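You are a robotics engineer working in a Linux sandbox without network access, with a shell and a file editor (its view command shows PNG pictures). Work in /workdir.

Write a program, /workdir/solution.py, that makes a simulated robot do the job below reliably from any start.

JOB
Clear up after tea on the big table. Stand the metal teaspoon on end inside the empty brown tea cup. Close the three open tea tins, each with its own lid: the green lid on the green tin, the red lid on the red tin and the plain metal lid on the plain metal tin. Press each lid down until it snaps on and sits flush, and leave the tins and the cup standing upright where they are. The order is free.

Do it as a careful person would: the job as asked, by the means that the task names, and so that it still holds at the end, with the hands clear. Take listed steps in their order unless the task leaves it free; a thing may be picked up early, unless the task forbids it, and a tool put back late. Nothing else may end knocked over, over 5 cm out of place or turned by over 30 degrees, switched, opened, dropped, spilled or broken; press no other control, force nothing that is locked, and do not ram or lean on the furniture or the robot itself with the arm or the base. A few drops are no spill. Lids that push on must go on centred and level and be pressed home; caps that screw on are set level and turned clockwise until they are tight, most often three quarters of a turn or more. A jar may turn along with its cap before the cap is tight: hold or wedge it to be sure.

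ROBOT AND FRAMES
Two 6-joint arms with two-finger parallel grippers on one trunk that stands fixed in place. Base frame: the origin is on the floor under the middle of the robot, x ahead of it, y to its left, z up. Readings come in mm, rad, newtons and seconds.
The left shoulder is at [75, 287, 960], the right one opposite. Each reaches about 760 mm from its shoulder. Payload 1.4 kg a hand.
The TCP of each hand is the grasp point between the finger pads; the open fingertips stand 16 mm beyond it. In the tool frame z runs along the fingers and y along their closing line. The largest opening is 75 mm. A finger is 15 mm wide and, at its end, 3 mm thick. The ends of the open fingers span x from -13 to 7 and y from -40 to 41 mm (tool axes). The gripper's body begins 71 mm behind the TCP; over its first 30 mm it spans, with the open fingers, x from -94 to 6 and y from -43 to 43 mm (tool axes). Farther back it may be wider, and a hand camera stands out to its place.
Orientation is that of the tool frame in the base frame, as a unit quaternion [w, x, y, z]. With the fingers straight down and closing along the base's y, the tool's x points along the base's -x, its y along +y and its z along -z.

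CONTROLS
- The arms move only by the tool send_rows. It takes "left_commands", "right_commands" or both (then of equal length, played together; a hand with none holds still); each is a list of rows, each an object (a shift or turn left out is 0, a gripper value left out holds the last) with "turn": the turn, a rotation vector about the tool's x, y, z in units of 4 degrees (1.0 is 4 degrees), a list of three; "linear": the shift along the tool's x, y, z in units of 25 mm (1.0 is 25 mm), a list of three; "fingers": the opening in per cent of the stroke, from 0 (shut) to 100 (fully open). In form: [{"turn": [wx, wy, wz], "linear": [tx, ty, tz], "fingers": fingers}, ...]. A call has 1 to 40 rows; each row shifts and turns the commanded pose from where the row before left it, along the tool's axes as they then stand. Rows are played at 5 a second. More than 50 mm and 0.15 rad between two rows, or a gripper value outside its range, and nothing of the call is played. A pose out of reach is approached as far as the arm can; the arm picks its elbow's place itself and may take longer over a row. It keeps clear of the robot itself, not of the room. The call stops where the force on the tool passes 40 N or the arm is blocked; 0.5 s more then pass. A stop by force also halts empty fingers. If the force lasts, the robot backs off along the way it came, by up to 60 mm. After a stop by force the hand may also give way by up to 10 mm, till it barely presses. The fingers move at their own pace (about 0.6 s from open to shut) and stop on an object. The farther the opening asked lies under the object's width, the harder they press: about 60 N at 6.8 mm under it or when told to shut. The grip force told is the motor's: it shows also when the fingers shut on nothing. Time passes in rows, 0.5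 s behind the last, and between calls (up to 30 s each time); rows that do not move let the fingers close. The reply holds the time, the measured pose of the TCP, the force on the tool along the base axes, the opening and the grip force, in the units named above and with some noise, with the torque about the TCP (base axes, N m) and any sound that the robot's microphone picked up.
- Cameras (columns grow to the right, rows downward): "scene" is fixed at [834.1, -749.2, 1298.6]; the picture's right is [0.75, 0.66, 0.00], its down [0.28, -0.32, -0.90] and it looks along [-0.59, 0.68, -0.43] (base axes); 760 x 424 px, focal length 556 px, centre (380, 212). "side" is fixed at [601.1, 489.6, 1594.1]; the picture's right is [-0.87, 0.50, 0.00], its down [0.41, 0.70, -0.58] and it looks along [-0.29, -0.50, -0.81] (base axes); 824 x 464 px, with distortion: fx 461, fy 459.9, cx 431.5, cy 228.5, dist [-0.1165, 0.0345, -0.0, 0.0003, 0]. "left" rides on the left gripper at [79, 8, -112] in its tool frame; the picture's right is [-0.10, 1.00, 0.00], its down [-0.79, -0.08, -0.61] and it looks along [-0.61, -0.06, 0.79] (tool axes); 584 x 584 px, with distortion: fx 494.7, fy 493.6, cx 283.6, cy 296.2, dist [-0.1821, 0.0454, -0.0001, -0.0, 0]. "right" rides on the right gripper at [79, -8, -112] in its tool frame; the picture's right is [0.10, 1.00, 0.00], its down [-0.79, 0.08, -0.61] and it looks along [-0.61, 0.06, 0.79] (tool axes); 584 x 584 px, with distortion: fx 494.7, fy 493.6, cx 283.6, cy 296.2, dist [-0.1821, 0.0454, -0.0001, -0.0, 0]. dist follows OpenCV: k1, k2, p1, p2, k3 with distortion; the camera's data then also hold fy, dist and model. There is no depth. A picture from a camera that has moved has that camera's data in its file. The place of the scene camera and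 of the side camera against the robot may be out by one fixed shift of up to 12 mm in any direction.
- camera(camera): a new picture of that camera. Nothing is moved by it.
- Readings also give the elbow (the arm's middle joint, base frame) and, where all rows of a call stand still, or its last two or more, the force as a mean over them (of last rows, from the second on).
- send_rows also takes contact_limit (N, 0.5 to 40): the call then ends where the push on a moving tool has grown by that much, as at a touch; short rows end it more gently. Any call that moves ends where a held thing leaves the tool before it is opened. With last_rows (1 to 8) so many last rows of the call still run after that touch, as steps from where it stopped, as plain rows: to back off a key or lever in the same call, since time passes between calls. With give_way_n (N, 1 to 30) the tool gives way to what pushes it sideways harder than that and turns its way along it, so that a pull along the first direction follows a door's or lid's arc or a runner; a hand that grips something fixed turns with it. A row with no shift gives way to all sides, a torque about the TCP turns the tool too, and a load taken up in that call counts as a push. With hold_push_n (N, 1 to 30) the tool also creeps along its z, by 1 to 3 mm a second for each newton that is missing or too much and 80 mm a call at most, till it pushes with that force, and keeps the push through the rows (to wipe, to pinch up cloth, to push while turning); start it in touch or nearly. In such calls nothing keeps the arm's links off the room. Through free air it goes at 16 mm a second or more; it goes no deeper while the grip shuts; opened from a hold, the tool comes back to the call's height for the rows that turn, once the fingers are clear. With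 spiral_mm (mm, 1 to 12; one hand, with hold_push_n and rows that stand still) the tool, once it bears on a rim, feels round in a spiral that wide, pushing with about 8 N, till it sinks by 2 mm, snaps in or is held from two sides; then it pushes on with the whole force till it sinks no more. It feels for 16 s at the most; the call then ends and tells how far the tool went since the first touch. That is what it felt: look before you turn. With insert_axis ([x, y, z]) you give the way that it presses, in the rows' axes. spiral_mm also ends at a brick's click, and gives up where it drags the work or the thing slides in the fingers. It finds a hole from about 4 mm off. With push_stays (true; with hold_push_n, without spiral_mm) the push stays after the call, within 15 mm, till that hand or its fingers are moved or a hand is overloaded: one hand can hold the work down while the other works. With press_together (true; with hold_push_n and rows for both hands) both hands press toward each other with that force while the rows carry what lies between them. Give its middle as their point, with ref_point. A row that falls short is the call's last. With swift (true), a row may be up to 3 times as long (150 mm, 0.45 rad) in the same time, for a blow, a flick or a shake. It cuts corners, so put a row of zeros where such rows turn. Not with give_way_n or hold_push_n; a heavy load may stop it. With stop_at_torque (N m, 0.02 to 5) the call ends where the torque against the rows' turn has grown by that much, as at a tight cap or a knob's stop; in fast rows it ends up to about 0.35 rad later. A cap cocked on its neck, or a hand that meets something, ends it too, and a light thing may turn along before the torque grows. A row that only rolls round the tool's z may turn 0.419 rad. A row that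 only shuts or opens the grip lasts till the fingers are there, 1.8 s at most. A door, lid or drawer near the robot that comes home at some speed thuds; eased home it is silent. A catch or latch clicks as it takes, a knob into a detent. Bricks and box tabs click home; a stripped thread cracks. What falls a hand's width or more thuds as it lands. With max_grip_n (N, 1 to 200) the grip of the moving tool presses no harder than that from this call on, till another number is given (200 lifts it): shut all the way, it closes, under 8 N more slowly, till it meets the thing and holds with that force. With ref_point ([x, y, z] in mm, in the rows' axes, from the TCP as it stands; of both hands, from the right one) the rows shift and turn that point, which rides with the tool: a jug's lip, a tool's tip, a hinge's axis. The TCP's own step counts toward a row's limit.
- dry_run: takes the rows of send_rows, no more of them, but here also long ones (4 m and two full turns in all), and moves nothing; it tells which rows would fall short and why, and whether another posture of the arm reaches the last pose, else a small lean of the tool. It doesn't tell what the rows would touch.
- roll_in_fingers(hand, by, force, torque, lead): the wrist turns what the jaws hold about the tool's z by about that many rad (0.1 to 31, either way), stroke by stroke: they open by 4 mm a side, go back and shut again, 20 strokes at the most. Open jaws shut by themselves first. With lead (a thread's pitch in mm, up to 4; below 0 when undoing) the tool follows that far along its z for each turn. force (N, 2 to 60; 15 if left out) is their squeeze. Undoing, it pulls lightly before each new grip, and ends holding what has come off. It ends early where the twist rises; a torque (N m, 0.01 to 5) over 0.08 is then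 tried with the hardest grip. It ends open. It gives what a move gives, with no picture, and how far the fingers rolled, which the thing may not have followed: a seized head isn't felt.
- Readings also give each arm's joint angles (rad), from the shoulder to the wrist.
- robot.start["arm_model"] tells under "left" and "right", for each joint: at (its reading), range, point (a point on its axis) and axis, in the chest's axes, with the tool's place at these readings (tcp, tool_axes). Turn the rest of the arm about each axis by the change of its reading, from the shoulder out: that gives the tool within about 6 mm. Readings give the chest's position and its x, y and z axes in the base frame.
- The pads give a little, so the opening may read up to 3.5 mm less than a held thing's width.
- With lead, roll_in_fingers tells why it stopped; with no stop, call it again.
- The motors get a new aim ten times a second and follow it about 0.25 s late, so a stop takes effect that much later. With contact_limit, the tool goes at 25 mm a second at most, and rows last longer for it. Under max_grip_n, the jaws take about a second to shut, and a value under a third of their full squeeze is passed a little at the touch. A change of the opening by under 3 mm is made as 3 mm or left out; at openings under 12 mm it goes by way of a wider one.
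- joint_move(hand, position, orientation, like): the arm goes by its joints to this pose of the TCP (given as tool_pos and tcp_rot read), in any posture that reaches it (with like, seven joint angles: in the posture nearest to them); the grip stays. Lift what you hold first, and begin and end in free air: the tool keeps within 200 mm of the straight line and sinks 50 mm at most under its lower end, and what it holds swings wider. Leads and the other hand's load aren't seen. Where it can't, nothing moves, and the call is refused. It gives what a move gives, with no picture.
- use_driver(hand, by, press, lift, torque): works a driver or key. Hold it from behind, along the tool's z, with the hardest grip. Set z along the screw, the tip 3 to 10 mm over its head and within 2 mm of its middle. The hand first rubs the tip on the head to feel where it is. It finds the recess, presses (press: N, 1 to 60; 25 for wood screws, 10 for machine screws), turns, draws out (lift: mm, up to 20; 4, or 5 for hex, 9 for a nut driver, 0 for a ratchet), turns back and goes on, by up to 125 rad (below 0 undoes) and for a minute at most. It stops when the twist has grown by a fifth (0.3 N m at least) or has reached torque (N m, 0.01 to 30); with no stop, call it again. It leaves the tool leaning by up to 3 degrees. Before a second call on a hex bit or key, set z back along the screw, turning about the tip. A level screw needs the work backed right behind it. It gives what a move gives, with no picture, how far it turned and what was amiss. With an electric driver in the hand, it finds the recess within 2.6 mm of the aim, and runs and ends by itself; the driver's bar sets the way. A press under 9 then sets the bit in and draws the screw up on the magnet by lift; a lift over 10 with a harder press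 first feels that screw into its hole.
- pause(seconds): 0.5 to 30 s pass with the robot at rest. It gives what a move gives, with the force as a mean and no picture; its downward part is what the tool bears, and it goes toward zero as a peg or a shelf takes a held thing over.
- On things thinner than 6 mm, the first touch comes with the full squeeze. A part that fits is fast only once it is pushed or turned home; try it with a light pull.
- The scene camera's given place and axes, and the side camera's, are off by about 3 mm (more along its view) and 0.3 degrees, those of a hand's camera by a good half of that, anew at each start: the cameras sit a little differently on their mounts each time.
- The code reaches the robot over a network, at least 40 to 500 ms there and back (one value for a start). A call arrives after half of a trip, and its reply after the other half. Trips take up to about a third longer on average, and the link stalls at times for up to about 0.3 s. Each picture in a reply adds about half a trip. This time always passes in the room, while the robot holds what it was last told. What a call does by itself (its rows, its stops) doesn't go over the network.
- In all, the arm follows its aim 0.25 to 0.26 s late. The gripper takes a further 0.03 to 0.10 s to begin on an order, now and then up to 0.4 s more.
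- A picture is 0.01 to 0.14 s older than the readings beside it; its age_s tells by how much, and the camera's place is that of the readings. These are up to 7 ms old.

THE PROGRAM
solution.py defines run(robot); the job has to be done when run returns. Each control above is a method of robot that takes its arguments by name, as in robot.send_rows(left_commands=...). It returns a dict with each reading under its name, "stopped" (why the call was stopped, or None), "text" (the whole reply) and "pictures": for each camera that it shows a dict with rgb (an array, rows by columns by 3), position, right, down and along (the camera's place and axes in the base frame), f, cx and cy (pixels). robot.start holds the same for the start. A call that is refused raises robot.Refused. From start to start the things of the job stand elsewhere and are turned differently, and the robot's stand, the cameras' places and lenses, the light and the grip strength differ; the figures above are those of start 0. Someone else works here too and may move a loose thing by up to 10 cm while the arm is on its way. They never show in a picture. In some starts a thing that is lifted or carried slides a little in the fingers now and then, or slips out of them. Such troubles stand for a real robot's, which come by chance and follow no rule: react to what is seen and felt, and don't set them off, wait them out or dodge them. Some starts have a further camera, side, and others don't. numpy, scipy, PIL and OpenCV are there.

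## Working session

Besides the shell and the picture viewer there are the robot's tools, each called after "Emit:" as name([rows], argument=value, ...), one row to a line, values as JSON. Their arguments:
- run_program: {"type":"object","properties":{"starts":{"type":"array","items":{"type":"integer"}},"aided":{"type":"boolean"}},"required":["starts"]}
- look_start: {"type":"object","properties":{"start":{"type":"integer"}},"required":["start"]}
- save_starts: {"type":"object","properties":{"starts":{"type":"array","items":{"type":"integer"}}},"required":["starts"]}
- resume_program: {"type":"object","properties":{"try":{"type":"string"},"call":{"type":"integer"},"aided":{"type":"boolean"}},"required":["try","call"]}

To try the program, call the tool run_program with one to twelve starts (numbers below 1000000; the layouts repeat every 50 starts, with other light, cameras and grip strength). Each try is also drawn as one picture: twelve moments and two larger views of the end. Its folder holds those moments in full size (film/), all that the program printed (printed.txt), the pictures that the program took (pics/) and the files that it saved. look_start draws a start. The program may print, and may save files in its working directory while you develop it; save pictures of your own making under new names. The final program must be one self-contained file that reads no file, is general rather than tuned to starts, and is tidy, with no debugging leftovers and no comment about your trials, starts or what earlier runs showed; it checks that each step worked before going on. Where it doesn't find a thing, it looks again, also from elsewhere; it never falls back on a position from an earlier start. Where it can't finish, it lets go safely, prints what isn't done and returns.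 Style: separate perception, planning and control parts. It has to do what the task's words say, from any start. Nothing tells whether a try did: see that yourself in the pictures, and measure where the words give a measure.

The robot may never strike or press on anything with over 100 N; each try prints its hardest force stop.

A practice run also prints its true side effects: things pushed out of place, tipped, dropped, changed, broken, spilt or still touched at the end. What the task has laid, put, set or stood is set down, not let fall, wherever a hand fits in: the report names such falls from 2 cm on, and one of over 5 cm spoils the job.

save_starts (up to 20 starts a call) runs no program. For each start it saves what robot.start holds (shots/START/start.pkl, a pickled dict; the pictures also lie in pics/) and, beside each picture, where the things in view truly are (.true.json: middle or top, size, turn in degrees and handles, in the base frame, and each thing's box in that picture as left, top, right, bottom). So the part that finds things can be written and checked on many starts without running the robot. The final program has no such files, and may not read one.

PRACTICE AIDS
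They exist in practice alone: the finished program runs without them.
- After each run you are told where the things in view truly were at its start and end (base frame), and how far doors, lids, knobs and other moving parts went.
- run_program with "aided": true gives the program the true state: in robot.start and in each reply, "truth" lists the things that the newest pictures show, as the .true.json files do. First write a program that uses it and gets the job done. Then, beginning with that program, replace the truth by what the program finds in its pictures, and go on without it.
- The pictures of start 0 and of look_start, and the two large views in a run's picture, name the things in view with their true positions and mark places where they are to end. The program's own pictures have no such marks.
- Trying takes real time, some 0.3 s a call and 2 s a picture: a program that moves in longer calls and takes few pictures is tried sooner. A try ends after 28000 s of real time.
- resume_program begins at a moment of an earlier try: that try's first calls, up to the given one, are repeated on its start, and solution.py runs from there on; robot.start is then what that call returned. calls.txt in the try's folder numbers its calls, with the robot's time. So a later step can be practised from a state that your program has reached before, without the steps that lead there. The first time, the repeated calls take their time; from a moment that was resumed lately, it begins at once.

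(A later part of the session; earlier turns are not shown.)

View /tmp/s1.png

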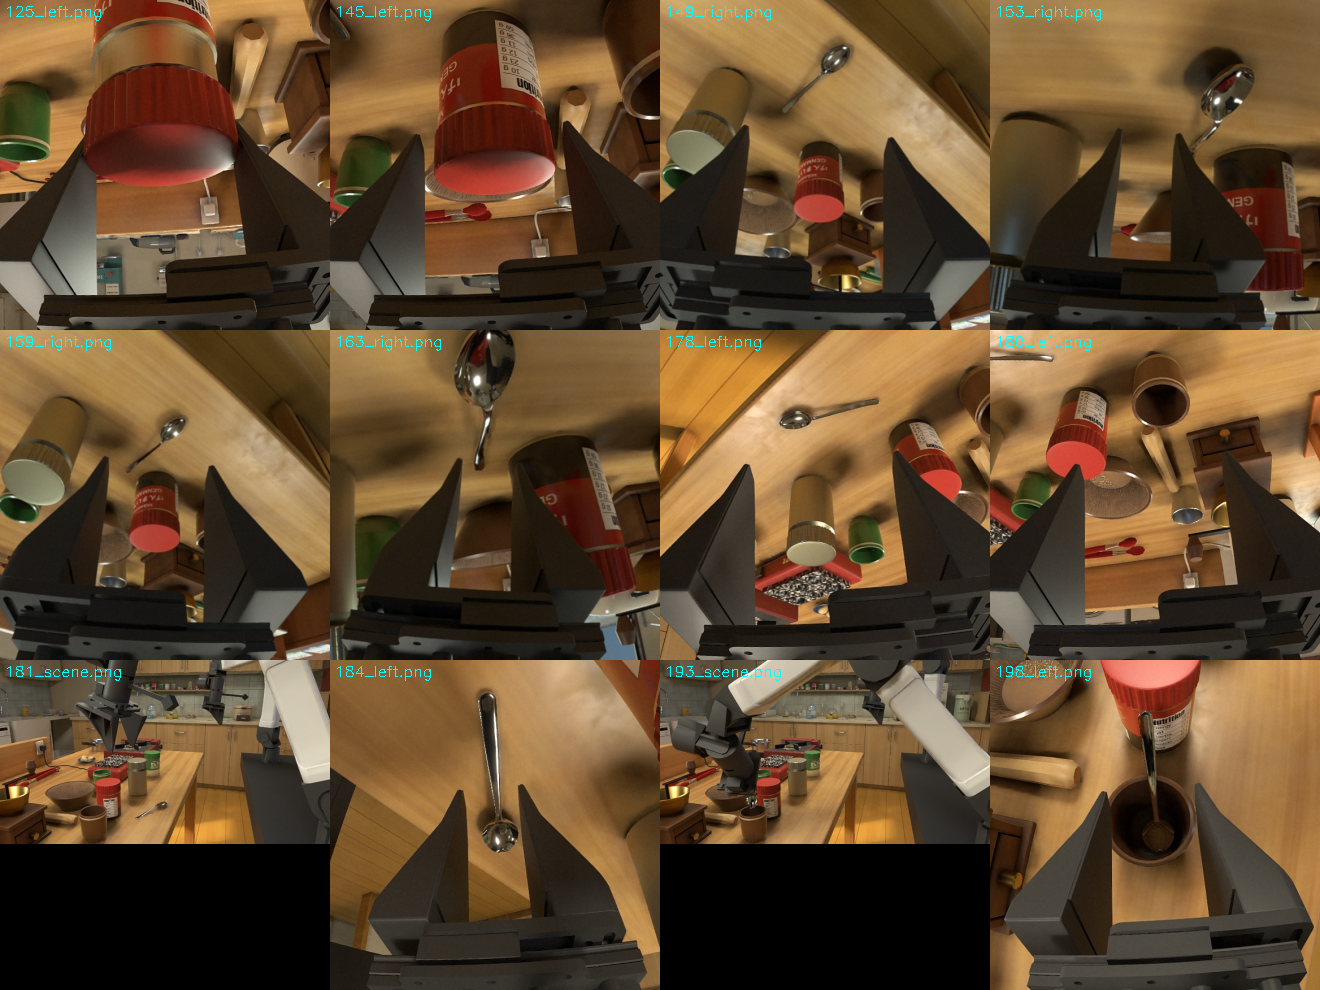

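Emit:
run_program(starts=[601,605,606,607,608,609,610,614,615,616,617,620])

```text
start 601: the program ran to its end; ended at 353 s after 172 calls; force stops 0; side effects: none; picture: runs/053_start601/film.png
truly, at the start (base frame, mm): tea caddy middle [538.0, -208.0, 794.0], turned 59.0 degrees; tea caddy middle [540.0, 76.0, 794.0], turned 109.0 degrees; tea tin middle [539.0, -68.0, 805.0], turned 118.0 degrees; teaspoon middle [381.0, 53.0, 747.0], turned -177.0 degrees; brown tea cup middle [543.0, 284.0, 779.0], turned -105.0 degrees; tea caddy lid middle [400.0, 140.0, 754.0], turned 90.0 degrees; tea tin lid middle [390.0, -120.0, 754.0], turned 90.0 degrees; tea caddy lid middle [400.0, -240.0, 754.0], turned 90.0 degrees
truly, at the end (base frame, mm): tea caddy middle [537.0, -208.0, 794.0], turned 62.0 degrees; tea caddy middle [535.0, 80.0, 794.0], turned 104.0 degrees; tea tin middle [536.0, -70.0, 805.0], turned 118.0 degrees; teaspoon middle [550.0, 312.0, 813.0], turned -103.0 degrees; brown tea cup middle [543.0, 284.0, 779.0], turned -105.0 degrees; tea caddy lid middle [537.0, -208.0, 839.0], turned 91.0 degrees; takoyaki griddle switch middle [611.0, -340.0, 770.0], turned to -0.0 degrees (shut 0.0, open 20.0); kitchen timer middle [450.0, 835.0, 915.0], turned -180.0 degrees; pickle press screw middle [680.0, 571.0, 980.0], turned to 0.0 degrees (shut 0.0, open 2160.0); kitchen timer start key middle [416.0, 859.0, 930.0], slid to -0.0 (shut 0.0, open 3.0); pickle press spindle middle [680.0, 580.0, 947.0], slid to 0.0 (shut 0.0, open 121.0)
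truly, parts that move: coffee mill crank turns from 0 (shut) to 360 (open) degrees: -0 at the start, -0 to -0 on the way, -0 at the end; coffee mill drawer slides from 0 (shut) to 70 (open) mm: -0 at the start, -0 to -0 on the way, -0 at the end; pickle press screw turns from 0 (shut) to 2160 (open) degrees: 0 at the start, 0 to 0 on the way, 0 at the end; pickle press spindle slides from 0 (shut) to 121 (open) mm: 0 at the start, 0 to 0 on the way, 0 at the end; pickle press plate slides from 0 (shut) to 25 (open) mm: -0 at the start, -0 to -0 on the way, -0 at the end; kitchen timer start key slides from 0 (shut) to 3 (open) mm: -0 at the start, -0 to -0 on the way, -0 at the end; takoyaki griddle switch turns from 0 (shut) to 20 (open) degrees: -0 at the start, -0 to -0 on the way, -0 at the end; toaster browning dial turns from 0 (shut) to 250 (open) degrees: 100 at the start, 100 to 100 on the way, 100 at the end
all done

start 605: the program ran to its end; ended at 373 s after 185 calls; force stops 0; side effects: none; picture: runs/053_start605/film.png
truly, at the start (base frame, mm): tea caddy middle [465.0, -278.0, 794.0], turned -155.0 degrees; tea caddy middle [479.0, 66.0, 794.0], turned 19.0 degrees; tea tin middle [439.0, -88.0, 805.0], turned 21.0 degrees; teaspoon middle [321.0, -32.0, 747.0], turned -116.0 degrees; brown tea cup middle [480.0, 282.0, 779.0], turned 71.0 degrees; tea caddy lid middle [350.0, 90.0, 754.0], turned 90.0 degrees; tea caddy lid middle [350.0, -290.0, 754.0], turned 90.0 degrees; tea tin lid middle [340.0, -170.0, 754.0], turned 90.0 degrees; coffee mill crank middle [640.0, 203.0, 907.0], turned to -0.0 degrees (shut 0.0, open 360.0); takoyaki griddle switch middle [561.0, -390.0, 770.0], turned to -0.0 degrees (shut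 0.0, open 20.0); sesame mortar middle [630.0, 40.0, 772.0], turned 90.0 degrees; green tea cup middle [600.0, -110.0, 779.0], turned 90.0 degrees; pestle middle [630.0, 146.0, 753.0], turned 91.0 degrees
truly, at the end (base frame, mm): tea caddy middle [457.0, -277.0, 794.0], turned -151.0 degrees; tea caddy middle [474.0, 69.0, 794.0], turned 13.0 degrees; tea tin middle [436.0, -88.0, 805.0], turned 20.0 degrees; teaspoon middle [476.0, 261.0, 811.0], turned 112.0 degrees; brown tea cup middle [480.0, 282.0, 779.0], turned 71.0 degrees; tea caddy lid middle [457.0, -277.0, 839.0], turned 76.0 degrees; kitchen timer middle [400.0, 785.0, 915.0], turned -180.0 degrees; pickle press screw middle [630.0, 521.0, 980.0], turned to 0.0 degrees (shut 0.0, open 2160.0); takoyaki griddle switch middle [561.0, -390.0, 770.0], turned to -0.0 degrees (shut 0.0, open 20.0); pickle press spindle middle [630.0, 530.0, 947.0], slid to 0.0 (shut 0.0, open 121.0); kitchen timer start key middle [366.0, 809.0, 930.0], slid to -0.0 (shut 0.0, open 3.0); kitchen timer seconds key middle [400.0, 809.0, 930.0], slid to -0.0 (shut 0.0, open 3.0); pickle press plate middle [630.0, 530.0, 875.0], slid to -0.0 (shut 0.0, open 25.0); kitchen timer minute key middle [434.0, 809.0, 930.0], slid to -0.0 (shut 0.0, open 3.0); tea tin lid middle [436.0, -88.0, 861.0], turned 95.0 degrees; pickle press middle [630.0, 530.0, 848.0], turned -90.0 degrees
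truly, parts that move: coffee mill crank turns from 0 (shut) to 360 (open) degrees: -0 at the start, -0 to -0 on the way, -0 at the end; takoyaki griddle switch turns from 0 (shut) to 20 (open) degrees: -0 at the start, -0 to -0 on the way, -0 at the end; coffee mill drawer slides from 0 (shut) to 70 (open) mm: -0 at the start, -0 to -0 on the way, -0 at the end; pickle press screw turns from 0 (shut) to 2160 (open) degrees: 0 at the start, 0 to 0 on the way, 0 at the end; pickle press spindle slides from 0 (shut) to 121 (open) mm: 0 at the start, 0 to 0 on the way, 0 at the end; pickle press plate slides from 0 (shut) to 25 (open) mm: -0 at the start, -0 to -0 on the way, -0 at the end; kitchen timer start key slides from 0 (shut) to 3 (open) mm: -0 at the start, -0 to -0 on the way, -0 at the end; kitchen timer seconds key slides from 0 (shut) to 3 (open) mm: -0 at the start, -0 to -0 on the way, -0 at the end
spoon: the spoon is not where it was
all done

start 606: the program ran to its end; ended at 280 s after 158 calls; force stops 0; side effects: none; picture: runs/053_start606/film.png
truly, at the start (base frame, mm): tea caddy middle [542.0, -231.0, 794.0], turned 75.0 degrees; tea caddy middle [523.0, 117.0, 794.0], turned 62.0 degrees; tea tin middle [546.0, -30.0, 805.0], turned -82.0 degrees; teaspoon middle [353.0, 4.0, 747.0], turned -74.0 degrees; brown tea cup middle [463.0, 242.0, 779.0], turned -130.0 degrees; tea caddy lid middle [400.0, 140.0, 754.0], turned 90.0 degrees; tea caddy lid middle [400.0, -240.0, 754.0], turned 90.0 degrees; tea tin lid middle [390.0, -120.0, 754.0], turned 90.0 degrees; coffee mill crank middle [690.0, 253.0, 907.0], turned to -0.0 degrees (shut 0.0, open 360.0); takoyaki griddle switch middle [611.0, -340.0, 770.0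], turned to -0.0 degrees (shut 0.0, open 20.0); sesame mortar middle [680.0, 90.0, 772.0], turned 90.0 degrees
truly, at the end (base frame, mm): tea caddy middle [536.0, -232.0, 794.0], turned 73.0 degrees; tea caddy middle [518.0, 118.0, 794.0], turned 64.0 degrees; tea tin middle [544.0, -32.0, 805.0], turned -83.0 degrees; teaspoon middle [463.0, 219.0, 808.0], turned 88.0 degrees; brown tea cup middle [463.0, 242.0, 779.0], turned -130.0 degrees; tea caddy lid middle [536.0, -232.0, 839.0], turned 88.0 degrees; takoyaki griddle switch middle [611.0, -340.0, 770.0], turned to -0.0 degrees (shut 0.0, open 20.0); kitchen timer middle [450.0, 835.0, 915.0], turned -180.0 degrees; pickle press screw middle [680.0, 571.0, 980.0], turned to 0.0 degrees (shut 0.0, open 2160.0); kitchen timer start key middle [416.0, 859.0, 930.0], slid to -0.0 (shut 0.0, open 3.0); pickle press spindle middle [680.0, 580.0, 947.0], slid to 0.0 (shut 0.0, open 121.0); tea caddy lid middle [518.0, 118.0, 839.0], turned 101.0 degrees
truly, parts that move: coffee mill crank turns from 0 (shut) to 360 (open) degrees: -0 at the start, -0 to -0 on the way, -0 at the end; takoyaki griddle switch turns from 0 (shut) to 20 (open) degrees: -0 at the start, -0 to -0 on the way, -0 at the end; coffee mill drawer slides from 0 (shut) to 70 (open) mm: -0 at the start, -0 to -0 on the way, -0 at the end; pickle press screw turns from 0 (shut) to 2160 (open) degrees: 0 at the start, 0 to 0 on the way, 0 at the end; pickle press spindle slides from 0 (shut) to 121 (open) mm: 0 at the start, 0 to 0 on the way, 0 at the end; pickle press plate slides from 0 (shut) to 25 (open) mm: -0 at the start, -0 to -0 on the way, -0 at the end; kitchen timer start key slides from 0 (shut) to 3 (open) mm: -0 at the start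, -0 to -0 on the way, -0 at the end; toaster browning dial turns from 0 (shut) to 250 (open) degrees: 100 at the start, 100 to 100 on the way, 100 at the end
all done

start 607: the program ran to its end; ended at 1631 s after 913 calls; force stops 0; side effects: none; picture: runs/053_start607/film.png
truly, at the start (base frame, mm): tea caddy middle [530.0, -171.0, 794.0], turned 139.0 degrees; tea caddy middle [492.0, 238.0, 794.0], turned -80.0 degrees; tea tin middle [552.0, -14.0, 805.0], turned 100.0 degrees; teaspoon middle [387.0, 96.0, 747.0], turned -159.0 degrees; brown tea cup middle [444.0, 352.0, 779.0], turned -123.0 degrees; tea caddy lid middle [400.0, 190.0, 754.0], turned 90.0 degrees; tea caddy lid middle [400.0, -190.0, 754.0], turned 90.0 degrees; tea tin lid middle [390.0, -70.0, 754.0], turned 90.0 degrees; takoyaki griddle switch middle [611.0, -290.0, 770.0], turned to -0.0 degrees (shut 0.0, open 20.0); portable gas stove cartridge lever middle [606.0, -633.0, 785.0], slid to 0.0 (shut 0.0, open 30.0)
truly, at the end (base frame, mm): tea caddy middle [522.0, -171.0, 794.0], turned 143.0 degrees; tea caddy middle [489.0, 239.0, 794.0], turned -81.0 degrees; tea tin middle [548.0, -16.0, 805.0], turned 101.0 degrees; teaspoon middle [453.0, 332.0, 811.0], turned 80.0 degrees; brown tea cup middle [444.0, 352.0, 779.0], turned -123.0 degrees; tea caddy lid middle [489.0, 239.0, 839.0], turned 58.0 degrees; tea caddy lid middle [522.0, -171.0, 839.0], turned 84.0 degrees; portable gas stove cartridge lever middle [606.0, -633.0, 785.0], slid to 0.0 (shut 0.0, open 30.0); takoyaki griddle switch middle [611.0, -290.0, 770.0], turned to -0.0 degrees (shut 0.0, open 20.0)
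truly, parts that move: takoyaki griddle switch turns from 0 (shut) to 20 (open) degrees: -0 at the start, -0 to -0 on the way, -0 at the end; portable gas stove cartridge lever slides from 0 (shut) to 30 (open) mm: 0 at the start, 0 to 0 on the way, 0 at the end; coffee mill crank turns from 0 (shut) to 360 (open) degrees: -0 at the start, -0 to -0 on the way, -0 at the end; coffee mill drawer slides from 0 (shut) to 70 (open) mm: -0 at the start, -0 to -0 on the way, -0 at the end; pickle press plate slides from 0 (shut) to 25 (open) mm: -0 at the start, -0 to -0 on the way, -0 at the end; portable gas stove gas pointer turns from 0 (shut) to 60 (open) degrees: -0 at the start, -0 to -0 on the way, -0 at the end; toaster browning dial turns from 0 (shut) to 250 (open) degrees: 100 at the start, 100 to 100 on the way, 100 at the end; pickle press screw turns from 0 (shut) to 2160 (open) degrees: 0 at the start, 0 to 0 on the way, 0 at the end
spoon: the spoon is not where it was
spoon: the spoon is not seen in the cup
spoon: not found: spoon
spoon: not found: spoon
spoon: not found: spoon
spoon: not found: spoon
spoon: not found: spoon
spoon: not found: spoon
spoon: not found: spoon
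spoon: not found: spoon
spoon: not found: spoon
spoon: not found: spoon
spoon: not found: spoon
not done: spoon

start 608: the program ran to its end; ended at 406 s after 193 calls; force stops 0; side effects: none; picture: runs/053_start608/film.png
truly, at the start (base frame, mm): tea caddy middle [502.0, -144.0, 794.0], turned -141.0 degrees; tea caddy middle [520.0, 200.0, 794.0], turned 115.0 degrees; tea tin middle [542.0, 17.0, 805.0], turned -85.0 degrees; teaspoon middle [376.0, 53.0, 747.0], turned 84.0 degrees; brown tea cup middle [475.0, 334.0, 779.0], turned -81.0 degrees; tea caddy lid middle [400.0, 190.0, 754.0], turned 90.0 degrees; tea tin lid middle [390.0, -70.0, 754.0], turned 90.0 degrees; tea caddy lid middle [400.0, -190.0, 754.0], turned 90.0 degrees; coffee mill crank middle [690.0, 302.0, 907.0], turned to -0.0 degrees (shut 0.0, open 360.0); takoyaki griddle switch middle [611.0, -290.0, 770.0], turned to -0.0 degrees (shut 0.0, open 20.0); green tea cup middle [650.0, -10.0, 779.0], turned 90.0 degrees
truly, at the end (base frame, mm): tea caddy middle [494.0, -146.0, 794.0], turned -136.0 degrees; tea caddy middle [515.0, 201.0, 794.0], turned 116.0 degrees; tea tin middle [542.0, 17.0, 805.0], turned -85.0 degrees; teaspoon middle [479.0, 310.0, 809.0], turned 104.0 degrees; brown tea cup middle [475.0, 334.0, 779.0], turned -81.0 degrees; tea caddy lid middle [515.0, 201.0, 839.0], turned 93.0 degrees; tea caddy lid middle [494.0, -146.0, 839.0], turned 89.0 degrees; takoyaki griddle switch middle [611.0, -290.0, 770.0], turned to -0.0 degrees (shut 0.0, open 20.0)
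truly, parts that move: coffee mill crank turns from 0 (shut) to 360 (open) degrees: -0 at the start, -0 to -0 on the way, -0 at the end; takoyaki griddle switch turns from 0 (shut) to 20 (open) degrees: -0 at the start, -0 to -0 on the way, -0 at the end; coffee mill drawer slides from 0 (shut) to 70 (open) mm: -0 at the start, -0 to -0 on the way, -0 at the end; pickle press screw turns from 0 (shut) to 2160 (open) degrees: 0 at the start, 0 to 0 on the way, 0 at the end; pickle press spindle slides from 0 (shut) to 121 (open) mm: 0 at the start, 0 to 0 on the way, 0 at the end; portable gas stove gas pointer turns from 0 (shut) to 60 (open) degrees: -0 at the start, -0 to -0 on the way, -0 at the end; portable gas stove cartridge lever slides from 0 (shut) to 30 (open) mm: 0 at the start, 0 to 0 on the way, 0 at the end; pickle press plate slides from 0 (shut) to 25 (open) mm: -0 at the start, -0 to -0 on the way, -0 at the end
all done

start 609: the program ran to its end; ended at 292 s after 166 calls; force stops 0; side effects: none; picture: runs/053_start609/film.png
truly, at the start (base frame, mm): tea caddy middle [449.0, -151.0, 794.0], turned 4.0 degrees; tea caddy middle [454.0, 91.0, 794.0], turned -87.0 degrees; tea tin middle [447.0, -34.0, 805.0], turned -174.0 degrees; teaspoon middle [304.0, 54.0, 747.0], turned -69.0 degrees; brown tea cup middle [436.0, 298.0, 779.0], turned 28.0 degrees; tea caddy lid middle [350.0, 190.0, 754.0], turned 90.0 degrees; tea tin lid middle [340.0, -70.0, 754.0], turned 90.0 degrees; tea caddy lid middle [350.0, -190.0, 754.0], turned 90.0 degrees; takoyaki griddle switch middle [561.0, -290.0, 770.0], turned to -0.0 degrees (shut 0.0, open 20.0); green tea cup middle [600.0, -10.0, 779.0], turned 90.0 degrees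; portable stove knob middle [556.0, -710.0, 783.0], turned to 0.0 degrees (shut 0.0, open 150.0); coffee mill crank middle [640.0, 302.0, 907.0], turned to -0.0 degrees (shut 0.0, open 360.0); sesame mortar middle [630.0, 140.0, 772.0], turned 90.0 degrees
truly, at the end (base frame, mm): tea caddy middle [444.0, -153.0, 794.0], turned 0.0 degrees; tea caddy middle [451.0, 95.0, 794.0], turned -91.0 degrees; tea tin middle [443.0, -38.0, 805.0], turned -175.0 degrees; teaspoon middle [438.0, 324.0, 811.0], turned -88.0 degrees; brown tea cup middle [436.0, 298.0, 779.0], turned 28.0 degrees; tea caddy lid middle [444.0, -153.0, 839.0], turned 72.0 degrees; takoyaki griddle switch middle [561.0, -290.0, 770.0], turned to -0.0 degrees (shut 0.0, open 20.0); pickle press screw middle [630.0, 621.0, 980.0], turned to 0.0 degrees (shut 0.0, open 2160.0); pickle press spindle middle [630.0, 630.0, 947.0], slid to 0.0 (shut 0.0, open 121.0); coffee mill crank middle [640.0, 302.0, 907.0], turned to -0.0 degrees (shut 0.0, open 360.0); tea caddy lid middle [451.0, 95.0, 839.0], turned 113.0 degrees; pickle press plate middle [630.0, 630.0, 875.0], slid to -0.0 (shut 0.0, open 25.0); coffee mill middle [640.0, 360.0, 808.0], turned -90.0 degrees; coffee mill drawer middle [631.0, 360.0, 765.0], slid to -0.0 (shut 0.0, open 70.0); portable stove knob middle [556.0, -710.0, 783.0], turned to 0.0 degrees (shut 0.0, open 150.0)
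truly, parts that move: takoyaki griddle switch turns from 0 (shut) to 20 (open) degrees: -0 at the start, -0 to -0 on the way, -0 at the end; portable stove knob turns from 0 (shut) to 150 (open) degrees: 0 at the start, 0 to 0 on the way, 0 at the end; coffee mill crank turns from 0 (shut) to 360 (open) degrees: -0 at the start, -0 to -0 on the way, -0 at the end; coffee mill drawer slides from 0 (shut) to 70 (open) mm: -0 at the start, -0 to -0 on the way, -0 at the end; pickle press screw turns from 0 (shut) to 2160 (open) degrees: 0 at the start, 0 to 0 on the way, 0 at the end; pickle press spindle slides from 0 (shut) to 121 (open) mm: 0 at the start, 0 to 0 on the way, 0 at the end; pickle press plate slides from 0 (shut) to 25 (open) mm: -0 at the start, -0 to -0 on the way, -0 at the end; portable gas stove gas pointer turns from 0 (shut) to 60 (open) degrees: -0 at the start, -0 to -0 on the way, -0 at the end
metal tin: the metal lid is not where it was
all done

start 610: the program ran to its end; ended at 343 s after 167 calls; force stops 0; side effects: none; picture: runs/053_start610/film.png
truly, at the start (base frame, mm): tea caddy middle [468.0, -257.0, 794.0], turned 41.0 degrees; tea caddy middle [482.0, 118.0, 794.0], turned 180.0 degrees; tea tin middle [470.0, 14.0, 805.0], turned -109.0 degrees; teaspoon middle [344.0, 56.0, 747.0], turned -130.0 degrees; brown tea cup middle [460.0, 244.0, 779.0], turned 160.0 degrees; tea caddy lid middle [350.0, 190.0, 754.0], turned 90.0 degrees; tea tin lid middle [340.0, -70.0, 754.0], turned 90.0 degrees; tea caddy lid middle [350.0, -190.0, 754.0], turned 90.0 degrees; portable gas stove cartridge lever middle [556.0, -633.0, 785.0], slid to 0.0 (shut 0.0, open 30.0); portable gas stove gas pointer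 middle [568.0, -586.0, 765.0], turned to -0.0 degrees (shut 0.0, open 60.0); takoyaki griddle switch middle [561.0, -290.0, 770.0], turned to -0.0 degrees (shut 0.0, open 20.0); green tea cup middle [600.0, -10.0, 779.0], turned 90.0 degrees; portable stove knob middle [557.0, -710.0, 783.0], turned to 0.0 degrees (shut 0.0, open 150.0); sesame mortar middle [630.0, 140.0, 772.0], turned 90.0 degrees
truly, at the end (base frame, mm): tea caddy middle [465.0, -257.0, 794.0], turned 35.0 degrees; tea caddy middle [475.0, 121.0, 794.0], turned 173.0 degrees; tea tin middle [467.0, 13.0, 805.0], turned -108.0 degrees; teaspoon middle [461.0, 225.0, 804.0], turned 86.0 degrees; brown tea cup middle [460.0, 244.0, 779.0], turned 160.0 degrees; tea caddy lid middle [465.0, -257.0, 839.0], turned 54.0 degrees; pickle press screw middle [630.0, 621.0, 980.0], turned to 0.0 degrees (shut 0.0, open 2160.0); portable gas stove cartridge lever middle [556.0, -633.0, 785.0], slid to 0.0 (shut 0.0, open 30.0); takoyaki griddle switch middle [561.0, -290.0, 770.0], turned to -0.0 degrees (shut 0.0, open 20.0); coffee mill crank middle [640.0, 303.0, 907.0], turned to -0.0 degrees (shut 0.0, open 360.0); pickle press spindle middle [630.0, 630.0, 947.0], slid to 0.0 (shut 0.0, open 121.0); tea caddy lid middle [475.0, 121.0, 839.0], turned 103.0 degrees; pickle press plate middle [630.0, 630.0, 875.0], slid to -0.0 (shut 0.0, open 25.0); coffee mill middle [640.0, 360.0, 808.0], turned -90.0 degrees; coffee mill drawer middle [630.0, 360.0, 765.0], slid to -0.0 (shut 0.0, open 70.0); portable stove knob middle [557.0, -710.0, 783.0], turned to 0.0 degrees (shut 0.0, open 150.0)
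truly, parts that move: portable gas stove cartridge lever slides from 0 (shut) to 30 (open) mm: 0 at the start, 0 to 0 on the way, 0 at the end; portable gas stove gas pointer turns from 0 (shut) to 60 (open) degrees: -0 at the start, -0 to -0 on the way, -0 at the end; takoyaki griddle switch turns from 0 (shut) to 20 (open) degrees: -0 at the start, -0 to -0 on the way, -0 at the end; portable stove knob turns from 0 (shut) to 150 (open) degrees: 0 at the start, 0 to 0 on the way, 0 at the end; coffee mill crank turns from 0 (shut) to 360 (open) degrees: -0 at the start, -0 to -0 on the way, -0 at the end; coffee mill drawer slides from 0 (shut) to 70 (open) mm: -0 at the start, -0 to -0 on the way, -0 at the end; pickle press screw turns from 0 (shut) to 2160 (open) degrees: 0 at the start, 0 to 0 on the way, 0 at the end; pickle press spindle slides from 0 (shut) to 121 (open) mm: 0 at the start, 0 to 0 on the way, 0 at the end
all done

start 614: the program ran to its end; ended at 291 s after 160 calls; force stops 0; side effects: none; picture: runs/053_start614/film.png
truly, at the start (base frame, mm): tea caddy middle [511.0, -169.0, 794.0], turned -6.0 degrees; tea caddy middle [520.0, 168.0, 794.0], turned 52.0 degrees; tea tin middle [505.0, -63.0, 805.0], turned -171.0 degrees; teaspoon middle [378.0, 72.0, 747.0], turned 14.0 degrees; brown tea cup middle [563.0, 375.0, 779.0], turned 122.0 degrees; tea caddy lid middle [400.0, 190.0, 754.0], turned 90.0 degrees; tea tin lid middle [390.0, -70.0, 754.0], turned 90.0 degrees; tea caddy lid middle [400.0, -190.0, 754.0], turned 90.0 degrees; coffee mill crank middle [690.0, 302.0, 907.0], turned to -0.0 degrees (shut 0.0, open 360.0); portable gas stove cartridge lever middle [606.0, -633.0, 785.0],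 slid to 0.0 (shut 0.0, open 30.0); takoyaki griddle switch middle [611.0, -290.0, 770.0], turned to -0.0 degrees (shut 0.0, open 20.0)
truly, at the end (base frame, mm): tea caddy middle [508.0, -170.0, 794.0], turned -1.0 degrees; tea caddy middle [514.0, 169.0, 794.0], turned 46.0 degrees; tea tin middle [503.0, -64.0, 805.0], turned -170.0 degrees; teaspoon middle [576.0, 353.0, 810.0], turned 120.0 degrees; brown tea cup middle [563.0, 375.0, 779.0], turned 122.0 degrees; tea caddy lid middle [514.0, 169.0, 839.0], turned 95.0 degrees; tea caddy lid middle [508.0, -170.0, 839.0], turned 88.0 degrees; portable gas stove cartridge lever middle [606.0, -633.0, 785.0], slid to 0.0 (shut 0.0, open 30.0); takoyaki griddle switch middle [611.0, -290.0, 770.0], turned to -0.0 degrees (shut 0.0, open 20.0)
truly, parts that move: coffee mill crank turns from 0 (shut) to 360 (open) degrees: -0 at the start, -0 to -0 on the way, -0 at the end; portable gas stove cartridge lever slides from 0 (shut) to 30 (open) mm: 0 at the start, 0 to 0 on the way, 0 at the end; takoyaki griddle switch turns from 0 (shut) to 20 (open) degrees: -0 at the start, -0 to -0 on the way, -0 at the end; coffee mill drawer slides from 0 (shut) to 70 (open) mm: -0 at the start, -0 to -0 on the way, -0 at the end; pickle press screw turns from 0 (shut) to 2160 (open) degrees: 0 at the start, 0 to 0 on the way, 0 at the end; pickle press spindle slides from 0 (shut) to 121 (open) mm: 0 at the start, 0 to 0 on the way, 0 at the end; portable gas stove gas pointer turns from 0 (shut) to 60 (open) degrees: -0 at the start, -0 to -0 on the way, -0 at the end; toaster browning dial turns from 0 (shut) to 250 (open) degrees: 100 at the start, 100 to 100 on the way, 100 at the end
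all done

start 615: the program ran to its end; ended at 358 s after 167 calls; force stops 0; side effects: none; picture: runs/053_start615/film.png
truly, at the start (base frame, mm): tea caddy middle [539.0, -239.0, 794.0], turned 126.0 degrees; tea caddy middle [533.0, 171.0, 794.0], turned 108.0 degrees; tea tin middle [536.0, 9.0, 805.0], turned -47.0 degrees; teaspoon middle [375.0, 68.0, 747.0], turned -36.0 degrees; brown tea cup middle [505.0, 290.0, 779.0], turned -39.0 degrees; tea caddy lid middle [400.0, 190.0, 754.0], turned 90.0 degrees; tea tin lid middle [390.0, -70.0, 754.0], turned 90.0 degrees; tea caddy lid middle [400.0, -190.0, 754.0], turned 90.0 degrees; coffee mill crank middle [690.0, 302.0, 907.0], turned to -0.0 degrees (shut 0.0, open 360.0)
truly, at the end (base frame, mm): tea caddy middle [534.0, -240.0, 794.0], turned 120.0 degrees; tea caddy middle [523.0, 170.0, 794.0], turned 107.0 degrees; tea tin middle [533.0, 7.0, 805.0], turned -47.0 degrees; teaspoon middle [510.0, 271.0, 805.0], turned 124.0 degrees; brown tea cup middle [505.0, 290.0, 779.0], turned -39.0 degrees; tea caddy lid middle [534.0, -240.0, 839.0], turned 82.0 degrees; tea caddy lid middle [523.0, 170.0, 839.0], turned 93.0 degrees; takoyaki griddle switch middle [611.0, -290.0, 770.0], turned to -0.0 degrees (shut 0.0, open 20.0); portable gas stove cartridge lever middle [606.0, -633.0, 785.0], slid to 0.0 (shut 0.0, open 30.0)
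truly, parts that move: coffee mill crank turns from 0 (shut) to 360 (open) degrees: -0 at the start, -0 to -0 on the way, -0 at the end; coffee mill drawer slides from 0 (shut) to 70 (open) mm: -0 at the start, -0 to -0 on the way, -0 at the end; pickle press screw turns from 0 (shut) to 2160 (open) degrees: 0 at the start, 0 to 0 on the way, 0 at the end; pickle press spindle slides from 0 (shut) to 121 (open) mm: 0 at the start, 0 to 0 on the way, 0 at the end; takoyaki griddle switch turns from 0 (shut) to 20 (open) degrees: -0 at the start, -0 to -0 on the way, -0 at the end; portable gas stove gas pointer turns from 0 (shut) to 60 (open) degrees: -0 at the start, -0 to -0 on the way, -0 at the end; portable gas stove cartridge lever slides from 0 (shut) to 30 (open) mm: 0 at the start, 0 to 0 on the way, 0 at the end; toaster browning dial turns from 0 (shut) to 250 (open) degrees: 100 at the start, 100 to 100 on the way, 100 at the end
spoon: the spoon is not where it was
all done

start 616: the program ran to its end; ended at 323 s after 175 calls; force stops 0; side effects: none; picture: runs/053_start616/film.png
truly, at the start (base frame, mm): tea caddy middle [584.0, -182.0, 794.0], turned 31.0 degrees; tea caddy middle [589.0, 99.0, 794.0], turned -31.0 degrees; tea tin middle [584.0, -65.0, 805.0], turned 139.0 degrees; teaspoon middle [437.0, -33.0, 747.0], turned 178.0 degrees; brown tea cup middle [541.0, 343.0, 779.0], turned -117.0 degrees; tea caddy lid middle [450.0, 140.0, 754.0], turned 90.0 degrees; tea tin lid middle [440.0, -120.0, 754.0], turned 90.0 degrees; tea caddy lid middle [450.0, -240.0, 754.0], turned 90.0 degrees
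truly, at the end (base frame, mm): tea caddy middle [581.0, -180.0, 794.0], turned 22.0 degrees; tea caddy middle [584.0, 100.0, 794.0], turned -33.0 degrees; tea tin middle [584.0, -65.0, 805.0], turned 138.0 degrees; teaspoon middle [548.0, 319.0, 810.0], turned 106.0 degrees; brown tea cup middle [541.0, 343.0, 779.0], turned -117.0 degrees; tea caddy lid middle [581.0, -180.0, 839.0], turned 95.0 degrees
truly, parts that move: coffee mill crank turns from 0 (shut) to 360 (open) degrees: -0 at the start, -0 to -0 on the way, -0 at the end; coffee mill drawer slides from 0 (shut) to 70 (open) mm: -0 at the start, -0 to -0 on the way, -0 at the end; pickle press screw turns from 0 (shut) to 2160 (open) degrees: 0 at the start, 0 to 0 on the way, 0 at the end; pickle press spindle slides from 0 (shut) to 121 (open) mm: 0 at the start, 0 to 0 on the way, 0 at the end; pickle press plate slides from 0 (shut) to 25 (open) mm: -0 at the start, -0 to -0 on the way, -0 at the end; takoyaki griddle switch turns from 0 (shut) to 20 (open) degrees: -0 at the start, -0 to -0 on the way, -0 at the end
all done

start 617: the program ran to its end; ended at 388 s after 183 calls; force stops 0; side effects: none; picture: runs/053_start617/film.png
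truly, at the start (base frame, mm): tea caddy middle [519.0, -248.0, 794.0], turned 120.0 degrees; tea caddy middle [530.0, 79.0, 794.0], turned -48.0 degrees; tea tin middle [507.0, -74.0, 805.0], turned -169.0 degrees; teaspoon middle [387.0, 5.0, 747.0], turned 111.0 degrees; brown tea cup middle [447.0, 311.0, 779.0], turned -19.0 degrees; tea caddy lid middle [400.0, 140.0, 754.0], turned 90.0 degrees; tea tin lid middle [390.0, -120.0, 754.0], turned 90.0 degrees; tea caddy lid middle [400.0, -240.0, 754.0], turned 90.0 degrees
truly, at the end (base frame, mm): tea caddy middle [520.0, -247.0, 794.0], turned 111.0 degrees; tea caddy middle [522.0, 83.0, 794.0], turned -57.0 degrees; tea tin middle [506.0, -73.0, 805.0], turned -173.0 degrees; teaspoon middle [454.0, 290.0, 809.0], turned 110.0 degrees; brown tea cup middle [447.0, 311.0, 779.0], turned -18.0 degrees; tea caddy lid middle [520.0, -247.0, 839.0], turned 86.0 degrees; takoyaki griddle switch middle [611.0, -340.0, 770.0], turned to -0.0 degrees (shut 0.0, open 20.0); pickle press screw middle [680.0, 571.0, 980.0], turned to 0.0 degrees (shut 0.0, open 2160.0); kitchen timer middle [450.0, 835.0, 915.0], turned -180.0 degrees; pickle press spindle middle [680.0, 580.0, 947.0], slid to 0.0 (shut 0.0, open 121.0); kitchen timer start key middle [416.0, 859.0, 930.0], slid to -0.0 (shut 0.0, open 3.0)
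truly, parts that move: coffee mill crank turns from 0 (shut) to 360 (open) degrees: -0 at the start, -0 to -0 on the way, -0 at the end; coffee mill drawer slides from 0 (shut) to 70 (open) mm: -0 at the start, -0 to -0 on the way, -0 at the end; pickle press screw turns from 0 (shut) to 2160 (open) degrees: 0 at the start, 0 to 0 on the way, 0 at the end; pickle press spindle slides from 0 (shut) to 121 (open) mm: 0 at the start, 0 to 0 on the way, 0 at the end; pickle press plate slides from 0 (shut) to 25 (open) mm: -0 at the start, -0 to -0 on the way, -0 at the end; kitchen timer start key slides from 0 (shut) to 3 (open) mm: -0 at the start, -0 to -0 on the way, -0 at the end; takoyaki griddle switch turns from 0 (shut) to 20 (open) degrees: -0 at the start, -0 to -0 on the way, -0 at the end
spoon: the spoon is not where it was
all done

start 620: the program ran to its end; ended at 283 s after 155 calls; force stops 0; side effects: none; picture: runs/053_start620/film.png
truly, at the start (base frame, mm): tea caddy middle [526.0, -254.0, 794.0], turned 69.0 degrees; tea caddy middle [538.0, 73.0, 794.0], turned 138.0 degrees; tea tin middle [530.0, -62.0, 805.0], turned -6.0 degrees; teaspoon middle [430.0, 19.0, 747.0], turned -97.0 degrees; brown tea cup middle [513.0, 359.0, 779.0], turned 55.0 degrees; tea caddy lid middle [400.0, 140.0, 754.0], turned 90.0 degrees; tea tin lid middle [390.0, -120.0, 754.0], turned 90.0 degrees; tea caddy lid middle [400.0, -240.0, 754.0], turned 90.0 degrees; coffee mill crank middle [690.0, 252.0, 907.0], turned to -0.0 degrees (shut 0.0, open 360.0); sesame mortar middle [680.0, 90.0, 772.0], turned 90.0 degrees; pestle middle [680.0, 196.0, 753.0], turned 91.0 degrees
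truly, at the end (base frame, mm): tea caddy middle [523.0, -254.0, 794.0], turned 69.0 degrees; tea caddy middle [533.0, 76.0, 794.0], turned 135.0 degrees; tea tin middle [528.0, -65.0, 805.0], turned -5.0 degrees; teaspoon middle [520.0, 334.0, 811.0], turned 104.0 degrees; brown tea cup middle [513.0, 359.0, 779.0], turned 55.0 degrees; tea caddy lid middle [523.0, -254.0, 839.0], turned 84.0 degrees; takoyaki griddle switch middle [611.0, -340.0, 770.0], turned to -0.0 degrees (shut 0.0, open 20.0); kitchen timer middle [450.0, 835.0, 915.0], turned -180.0 degrees; pickle press screw middle [680.0, 571.0, 980.0], turned to 0.0 degrees (shut 0.0, open 2160.0); kitchen timer start key middle [416.0, 859.0, 930.0], slid to -0.0 (shut 0.0, open 3.0); pickle press spindle middle [680.0, 580.0, 947.0], slid to 0.0 (shut 0.0, open 121.0)
truly, parts that move: coffee mill crank turns from 0 (shut) to 360 (open) degrees: -0 at the start, -0 to -0 on the way, -0 at the end; coffee mill drawer slides from 0 (shut) to 70 (open) mm: -0 at the start, -0 to -0 on the way, -0 at the end; pickle press screw turns from 0 (shut) to 2160 (open) degrees: 0 at the start, 0 to 0 on the way, 0 at the end; pickle press spindle slides from 0 (shut) to 121 (open) mm: 0 at the start, 0 to 0 on the way, 0 at the end; pickle press plate slides from 0 (shut) to 25 (open) mm: -0 at the start, -0 to -0 on the way, -0 at the end; takoyaki griddle switch turns from 0 (shut) to 20 (open) degrees: -0 at the start, -0 to -0 on the way, -0 at the end; portable gas stove cartridge lever slides from 0 (shut) to 30 (open) mm: 0 at the start, 0 to 0 on the way, 0 at the end; kitchen timer start key slides from 0 (shut) to 3 (open) mm: -0 at the start, -0 to -0 on the way, -0 at the end
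all done
```

```bash
cd /workdir && ls runs/053_start607/pics/*.png | sed 's/.*\///' | tr '\n' ' ' | cut -c1-1800; echo; cat dev/src/24_find.py; cat dev/pics.py
```

```text
000_left.png 000_right.png 000_scene.png 000_side.png 005_left.png 008_left.png 010_left.png 012_left.png 017_right.png 020_right.png 022_right.png 024_right.png 028_right.png 032_right.png 038_right.png 043_right.png 046_right.png 064_right.png 067_right.png 071_right.png 077_right.png 082_right.png 084_right.png 107_right.png 111_left.png 114_left.png 120_left.png 125_left.png 127_left.png 150_left.png 152_left.png 156_left.png 175_left.png 178_left.png 179_scene.png 182_left.png 189_left.png 191_left.png 192_scene.png 195_left.png 207_scene.png 216_left.png 219_left.png 221_left.png 223_left.png 225_left.png 232_left.png 235_left.png 237_left.png 239_left.png 243_right.png 245_right.png 247_right.png 250_right.png 254_left.png 256_left.png 258_left.png 261_left.png 265_right.png 267_right.png 269_right.png 271_right.png 276_left.png 278_left.png 280_left.png 284_right.png 287_right.png 289_right.png 291_left.png 293_left.png 295_left.png 297_left.png 300_left.png 303_left.png 305_left.png 307_left.png 309_left.png 313_right.png 315_right.png 318_right.png 320_right.png 324_left.png 326_left.png 328_left.png 330_left.png 335_right.png 337_right.png 339_right.png 341_right.png 345_left.png 348_left.png 350_left.png 354_right.png 356_right.png 358_right.png 360_left.png 363_left.png 365_left.png 367_left.png 369_left.png 372_left.png 374_left.png 376_left.png 378_left.png 382_right.png 385_right.png 387_right.png 389_right.png 393_left.png 395_left.png 397_left.png 399_left.png 403_right.png 406_right.png 408_right.png 410_right.png 414_left.png 416_left.png 418_left.png 422_right.png 425_right.png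 427_right.png 429_left.png 431_left.png 433_left.png 435_left.png 437_left.png 440_left.png 442_left.png 444_left.png 446_left.png 451_right.png 453_right.png 455_right.png 4

# ============================================================ perception: finding things

SEARCHED = (200.0, 720.0), (-560.0, 560.0)
MAP_STEP = 2.0
MAP_X, MAP_Y = np.mgrid[-24:25, -24:25] * MAP_STEP


def from_above(view, height):
    """The picture laid flat on a level plane: its points, their colours, and which of them are in view."""
    xs, ys = (np.arange(low, high, MAP_STEP) for low, high in SEARCHED)
    grid = np.stack(np.meshgrid(xs, ys, [height], indexing="ij"), axis=-1)[:, :, 0]
    pixels = view.project(grid)
    return grid, view.colours(pixels), view.sees(pixels)


def ring_kernel(radius, width):
    ring = np.exp(-0.5 * ((np.hypot(MAP_X, MAP_Y) - radius) / width) ** 2)
    return ring / ring.sum()


def peaks(response, least, count):
    """Where the highest peaks of a map lie, as indices."""
    found = zip(*np.nonzero((response == maximum_filter(response, 15)) & (response > least)))
    return sorted(found, key=lambda index: -response[index])[:count]


def hue_of(lab):
    return np.degrees(np.arctan2(lab[..., 2], lab[..., 1]))


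def usual_hue(view):
    """The hue of most of the colourful part of a picture, which is that of the table's wood."""
    lab = view.lab[view.free > 0][::15]
    chroma = length(lab[:, 1:])
    return np.median(hue_of(lab[chroma >= np.median(chroma)]))


def ring_places(view, shape):
    """Places where a ring of the size of a shape's top shows at the height of that top."""
    grid, lab, free = from_above(view, TABLE + shape.height)
    gx, gy = (cv2.Sobel(lab, cv2.CV_32F, *order) / 8 for order in ((0, 1), (1, 0)))
    weight = cv2.erode(free.astype(np.float32), None) / (np.sum(gx ** 2 + gy ** 2, axis=-1) + 1.5 ** 2)
    lines = np.sum(gx ** 2 - gy ** 2, axis=-1) * weight, np.sum(2 * gx * gy, axis=-1) * weight
    twice = 2 * np.arctan2(MAP_Y, MAP_X)
    rings = [ring_kernel(scale * shape.rims[0][0], 1.5) for scale in (0.92, 1.0, 1.08)]
    response = np.max([cv2.filter2D(lines[0], -1, ring * np.cos(twice))
                       + cv2.filter2D(lines[1], -1, ring * np.sin(twice)) for ring in rings], axis=0)
    return [grid[peak] for peak in peaks(response, 0.25, 7)]


def skin_colours(view, shape, fix):
    """Lightness, chroma and hue (in degrees) of the parts of a fitted thing that tell its colour."""
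    out = circle(fix.axis, 36)
    facing = out @ unit(across(view.eye - fix.pos, fix.axis)) > 0.4
    points = np.vstack([radius * out[facing | (depth == 0)] - depth * fix.axis for radius, depth in shape.skin])
    pixels = view.project(fix.pos + points)
    lab = view.colours(pixels)[view.sees(pixels)]
    return lab[:, 0], length(lab[:, 1:]), hue_of(lab)


def looks_like(name, view, shape, fix):
    """Whether a fitted thing has the colours of the thing of that name."""
    light, chroma, hue = skin_colours(view, shape, fix)
    if len(light) < 12:
        return False
    green = np.mean((hue > 104) & (chroma > 14))
    red = np.mean((hue > 0) & (hue < 50) & (chroma > 28))
    most = 0.5 if name.endswith("lid") else 0.06
    if name == "green tin" and np.mean((hue > usual_hue(view) + 17) & (chroma > 14)) > 0.3:
        return True
    if name.startswith("green"):
        return green > max(most, 3 * red)
    if name.startswith("red"):
        return red > max(most, 3 * green)
    if name == "cup":
        return np.median(light) < 32 and 25 < np.median(hue) < 80
    return np.median(light) > 20 and max(green, red) < 1.2 * most


def find_round_things(view, shapes):
    """Names and fixes of the named shapes that stand in a picture taken from well above them."""
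    found = []
    for shape in dict.fromkeys(shapes.values()):
        for place in ring_places(view, shape):
            fix = fit(view, shape, standing(place), 25.0, 4 * DEG)
            if fix.score > shape.least_score and fix.seen > 0.45 and abs(fix.pos[2] - place[2]) < 35:
                found += [(name, fix) for name in shapes
                          if shapes[name] == shape and looks_like(name, view, shape, fix)]
    return found


def best_fit(view, shape, guesses, *freedom):
    return max((fit(view, shape, guess, *freedom) for guess in guesses), key=lambda fix: fix.score)


def find_spoons(view):
    """What may be the spoon lying on the table, as (evidence, fix): a grey blob and line with wood all round."""
    grid, lab, free = from_above(view, TABLE + SPOON.bowl_height)
    if free.sum() < 100:
        return []
    wood = max(np.percentile(lab[..., 2][free], 70), 8.0)
    wood_hue = np.median(hue_of(lab[free & (lab[..., 2] >= min(0.8 * wood, lab[..., 2][free].max()))]))

    def greyness(colours):
        return np.clip(1 - colours[..., 2] / wood, 0, 1)

    def handle_contrast(shape, places, turns):
        spine = shape.spine(np.linspace(SPOON.END + 5, SPOON.NECK - 5, 16))
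        lanes = spine + np.array([[0, 0, 0], [0, -10, 0], [0, 10, 0]])[:, None]
        pixels = view.project(places[:, None] + np.einsum("tij,lpj->ltpi", turns, lanes))
        middle, left, right = greyness(view.colours(pixels))
        return np.mean(np.clip(middle - np.maximum(left, right), -0.1, 0.3) * view.sees(pixels[0]), axis=1)

    def wood_round(fix):
        pixels = view.project(fix.pos + SPOON.surround() @ fix.axes.T)
        colours = view.colours(pixels)[view.sees(pixels)]
        return np.sum((colours[:, 2] > 0.45 * wood) & (np.abs(hue_of(colours) - wood_hue) < 12)) / max(len(colours), 1)

    grey = np.where(free, greyness(lab), 0.3).astype(np.float32)
    blobs = cv2.filter2D(grey, -1, ring_kernel(0, 7.0) - ring_kernel(29, 3.0))
    turns = np.array([rot_z(yaw) for yaw in np.arange(0, 360, 1.5) * DEG])
    found = []
    for peak, shape in product(peaks(blobs, 0.22, 16), (SPOON, UPTURNED_SPOON)):
        places = grid[peak] - turns @ [SPOON.BOWL, 0, SPOON.bowl_height]
        best = np.argmax(handle_contrast(shape, places, turns))
        guesses = [Pose(places[best] + turns[best] @ [x, 0, 0], turns[best]) for x in (-7, 0, 7)]
        fix = best_fit(view, shape, guesses, (8.0, 8.0, 1.0), 0.5 * DEG, 4 * DEG, (8, 5, 3, 3))
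        if fix.seen > 0.75:
            contrast = blobs[peak] + handle_contrast(shape, fix.pos[None], fix.axes[None])[0]
            found.append((fix.score + wood_round(fix) + 0.6 * contrast - 0.04 * (shape is not SPOON), fix))
            fix.shape = shape  #D
    return found


def find_close_by(view, name, shape, top):
    """The fix of a standing thing that a close picture shows within some millimetres of top, or None.

    Glare may hide its colour at this flat angle, so a very good fit counts without it.
    """
    guesses = [standing(top + [x, y, 0]) for x, y in product((-12, -4, 4, 12), repeat=2)]
    fix = best_fit(view, shape, guesses, (8.0, 8.0, 4.0), 1.5 * DEG)
    return fix if fix.seen > 0.3 and fix.score > (0.5 if looks_like(name, view, shape, fix) else 0.68) else None


def find_spoon_close_by(view, spoon):
    """The fix of the spoon if a close picture shows it lying within some millimetres of that pose, or None."""
    guesses = [Pose(spoon.pos + spoon.axes @ [x, y, 0], spoon.axes) for x, y in product((-5, 5), (-8, -4, 0, 4, 8))]
    fixes = [best_fit(view, shape, guesses, (5.0, 5.0, 1.0), 0.5 * DEG, 2 * DEG) for shape in (SPOON, UPTURNED_SPOON)]
    fix = max(fixes, key=lambda fix: fix.score)
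    note('  spoon close', fix.pos - spoon.pos, fix.score, fix.seen)  #D
    return fix if fix.score > 0.33 else None


def handle_shows(view, rim):
    """Whether a thin line, the spoon's handle, rises out of the cup and over its rim, at any place and slant."""
    at, skew, lean = np.array(list(product(range(0, 360, 3), range(-40, 41, 10), range(14, 44, 6)))).T * DEG
    rests = rim + 28 * np.column_stack([np.cos(at), np.sin(at), 0 * at])
    slants = np.column_stack([np.sin(lean) * np.cos(at + skew), np.sin(lean) * np.sin(at + skew), np.cos(lean)])
    sideways = np.cross(slants, unit(view.eye - rests))
    lines = rests[:, None] + np.arange(-24, 46, 3)[:, None] * slants[:, None]
    pixels = view.project(lines + np.multiply.outer([0, -5, 5], unit(sideways))[:, :, None])
    middle, *sides = view.colours(pixels)
    contrast = length(middle - np.clip(middle, np.minimum(*sides), np.maximum(*sides))) * view.sees(pixels).all(axis=0)
    note('  handle', float(np.median(contrast[length(sideways) > 0.35], axis=1).max()))  #D
    return np.median(contrast[length(sideways) > 0.35], axis=1).max() > 10


def cup_has_gone(before, after, rim):
    """Whether the light table shows in a fixed camera's later picture where the dark cup stood."""
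    inside = np.vstack([radius * circle(UP, 12) - depth * UP for radius, depth in product((12, 24), (0, 15, 30, 45))])
    pixels = before.project(rim + inside)
    change = after.colours(pixels) - before.colours(pixels)
    note('  cup change', np.mean((change[:, 0] > 12) & (change[:, 2] > 8) & before.sees(pixels)))  #D
    return np.mean((change[:, 0] > 12) & (change[:, 2] > 8) & before.sees(pixels)) > 0.08


def find_in_hand(view, shape, held):
    """The pose in the tool frame of a held lid, which may have slid or turned from held, or None."""
    guesses = [view.hand.then(Pose(held.pos + [x, 0, z], rot_y(turn * DEG) @ held.axes))
               for x, z, turn in product((-6, 0, 6), (-6, 0, 6), (-12, 0, 12))]
    fix = best_fit(view, shape, guesses, 5.0, 6 * DEG)
    return view.hand.inverse().then(fix) if fix.score > 0.5 else None


import json,sys
exec(open('/workdir/dev/lib.py').read())
def pic(path):
    p=json.load(open(path[:-4]+'.json')); p['rgb']=cv2.imread(path)[...,::-1].copy(); return p
def start_of(run):
    s=pickle.load(open('/workdir/shots/0/start.pkl','rb'))
    return s
```

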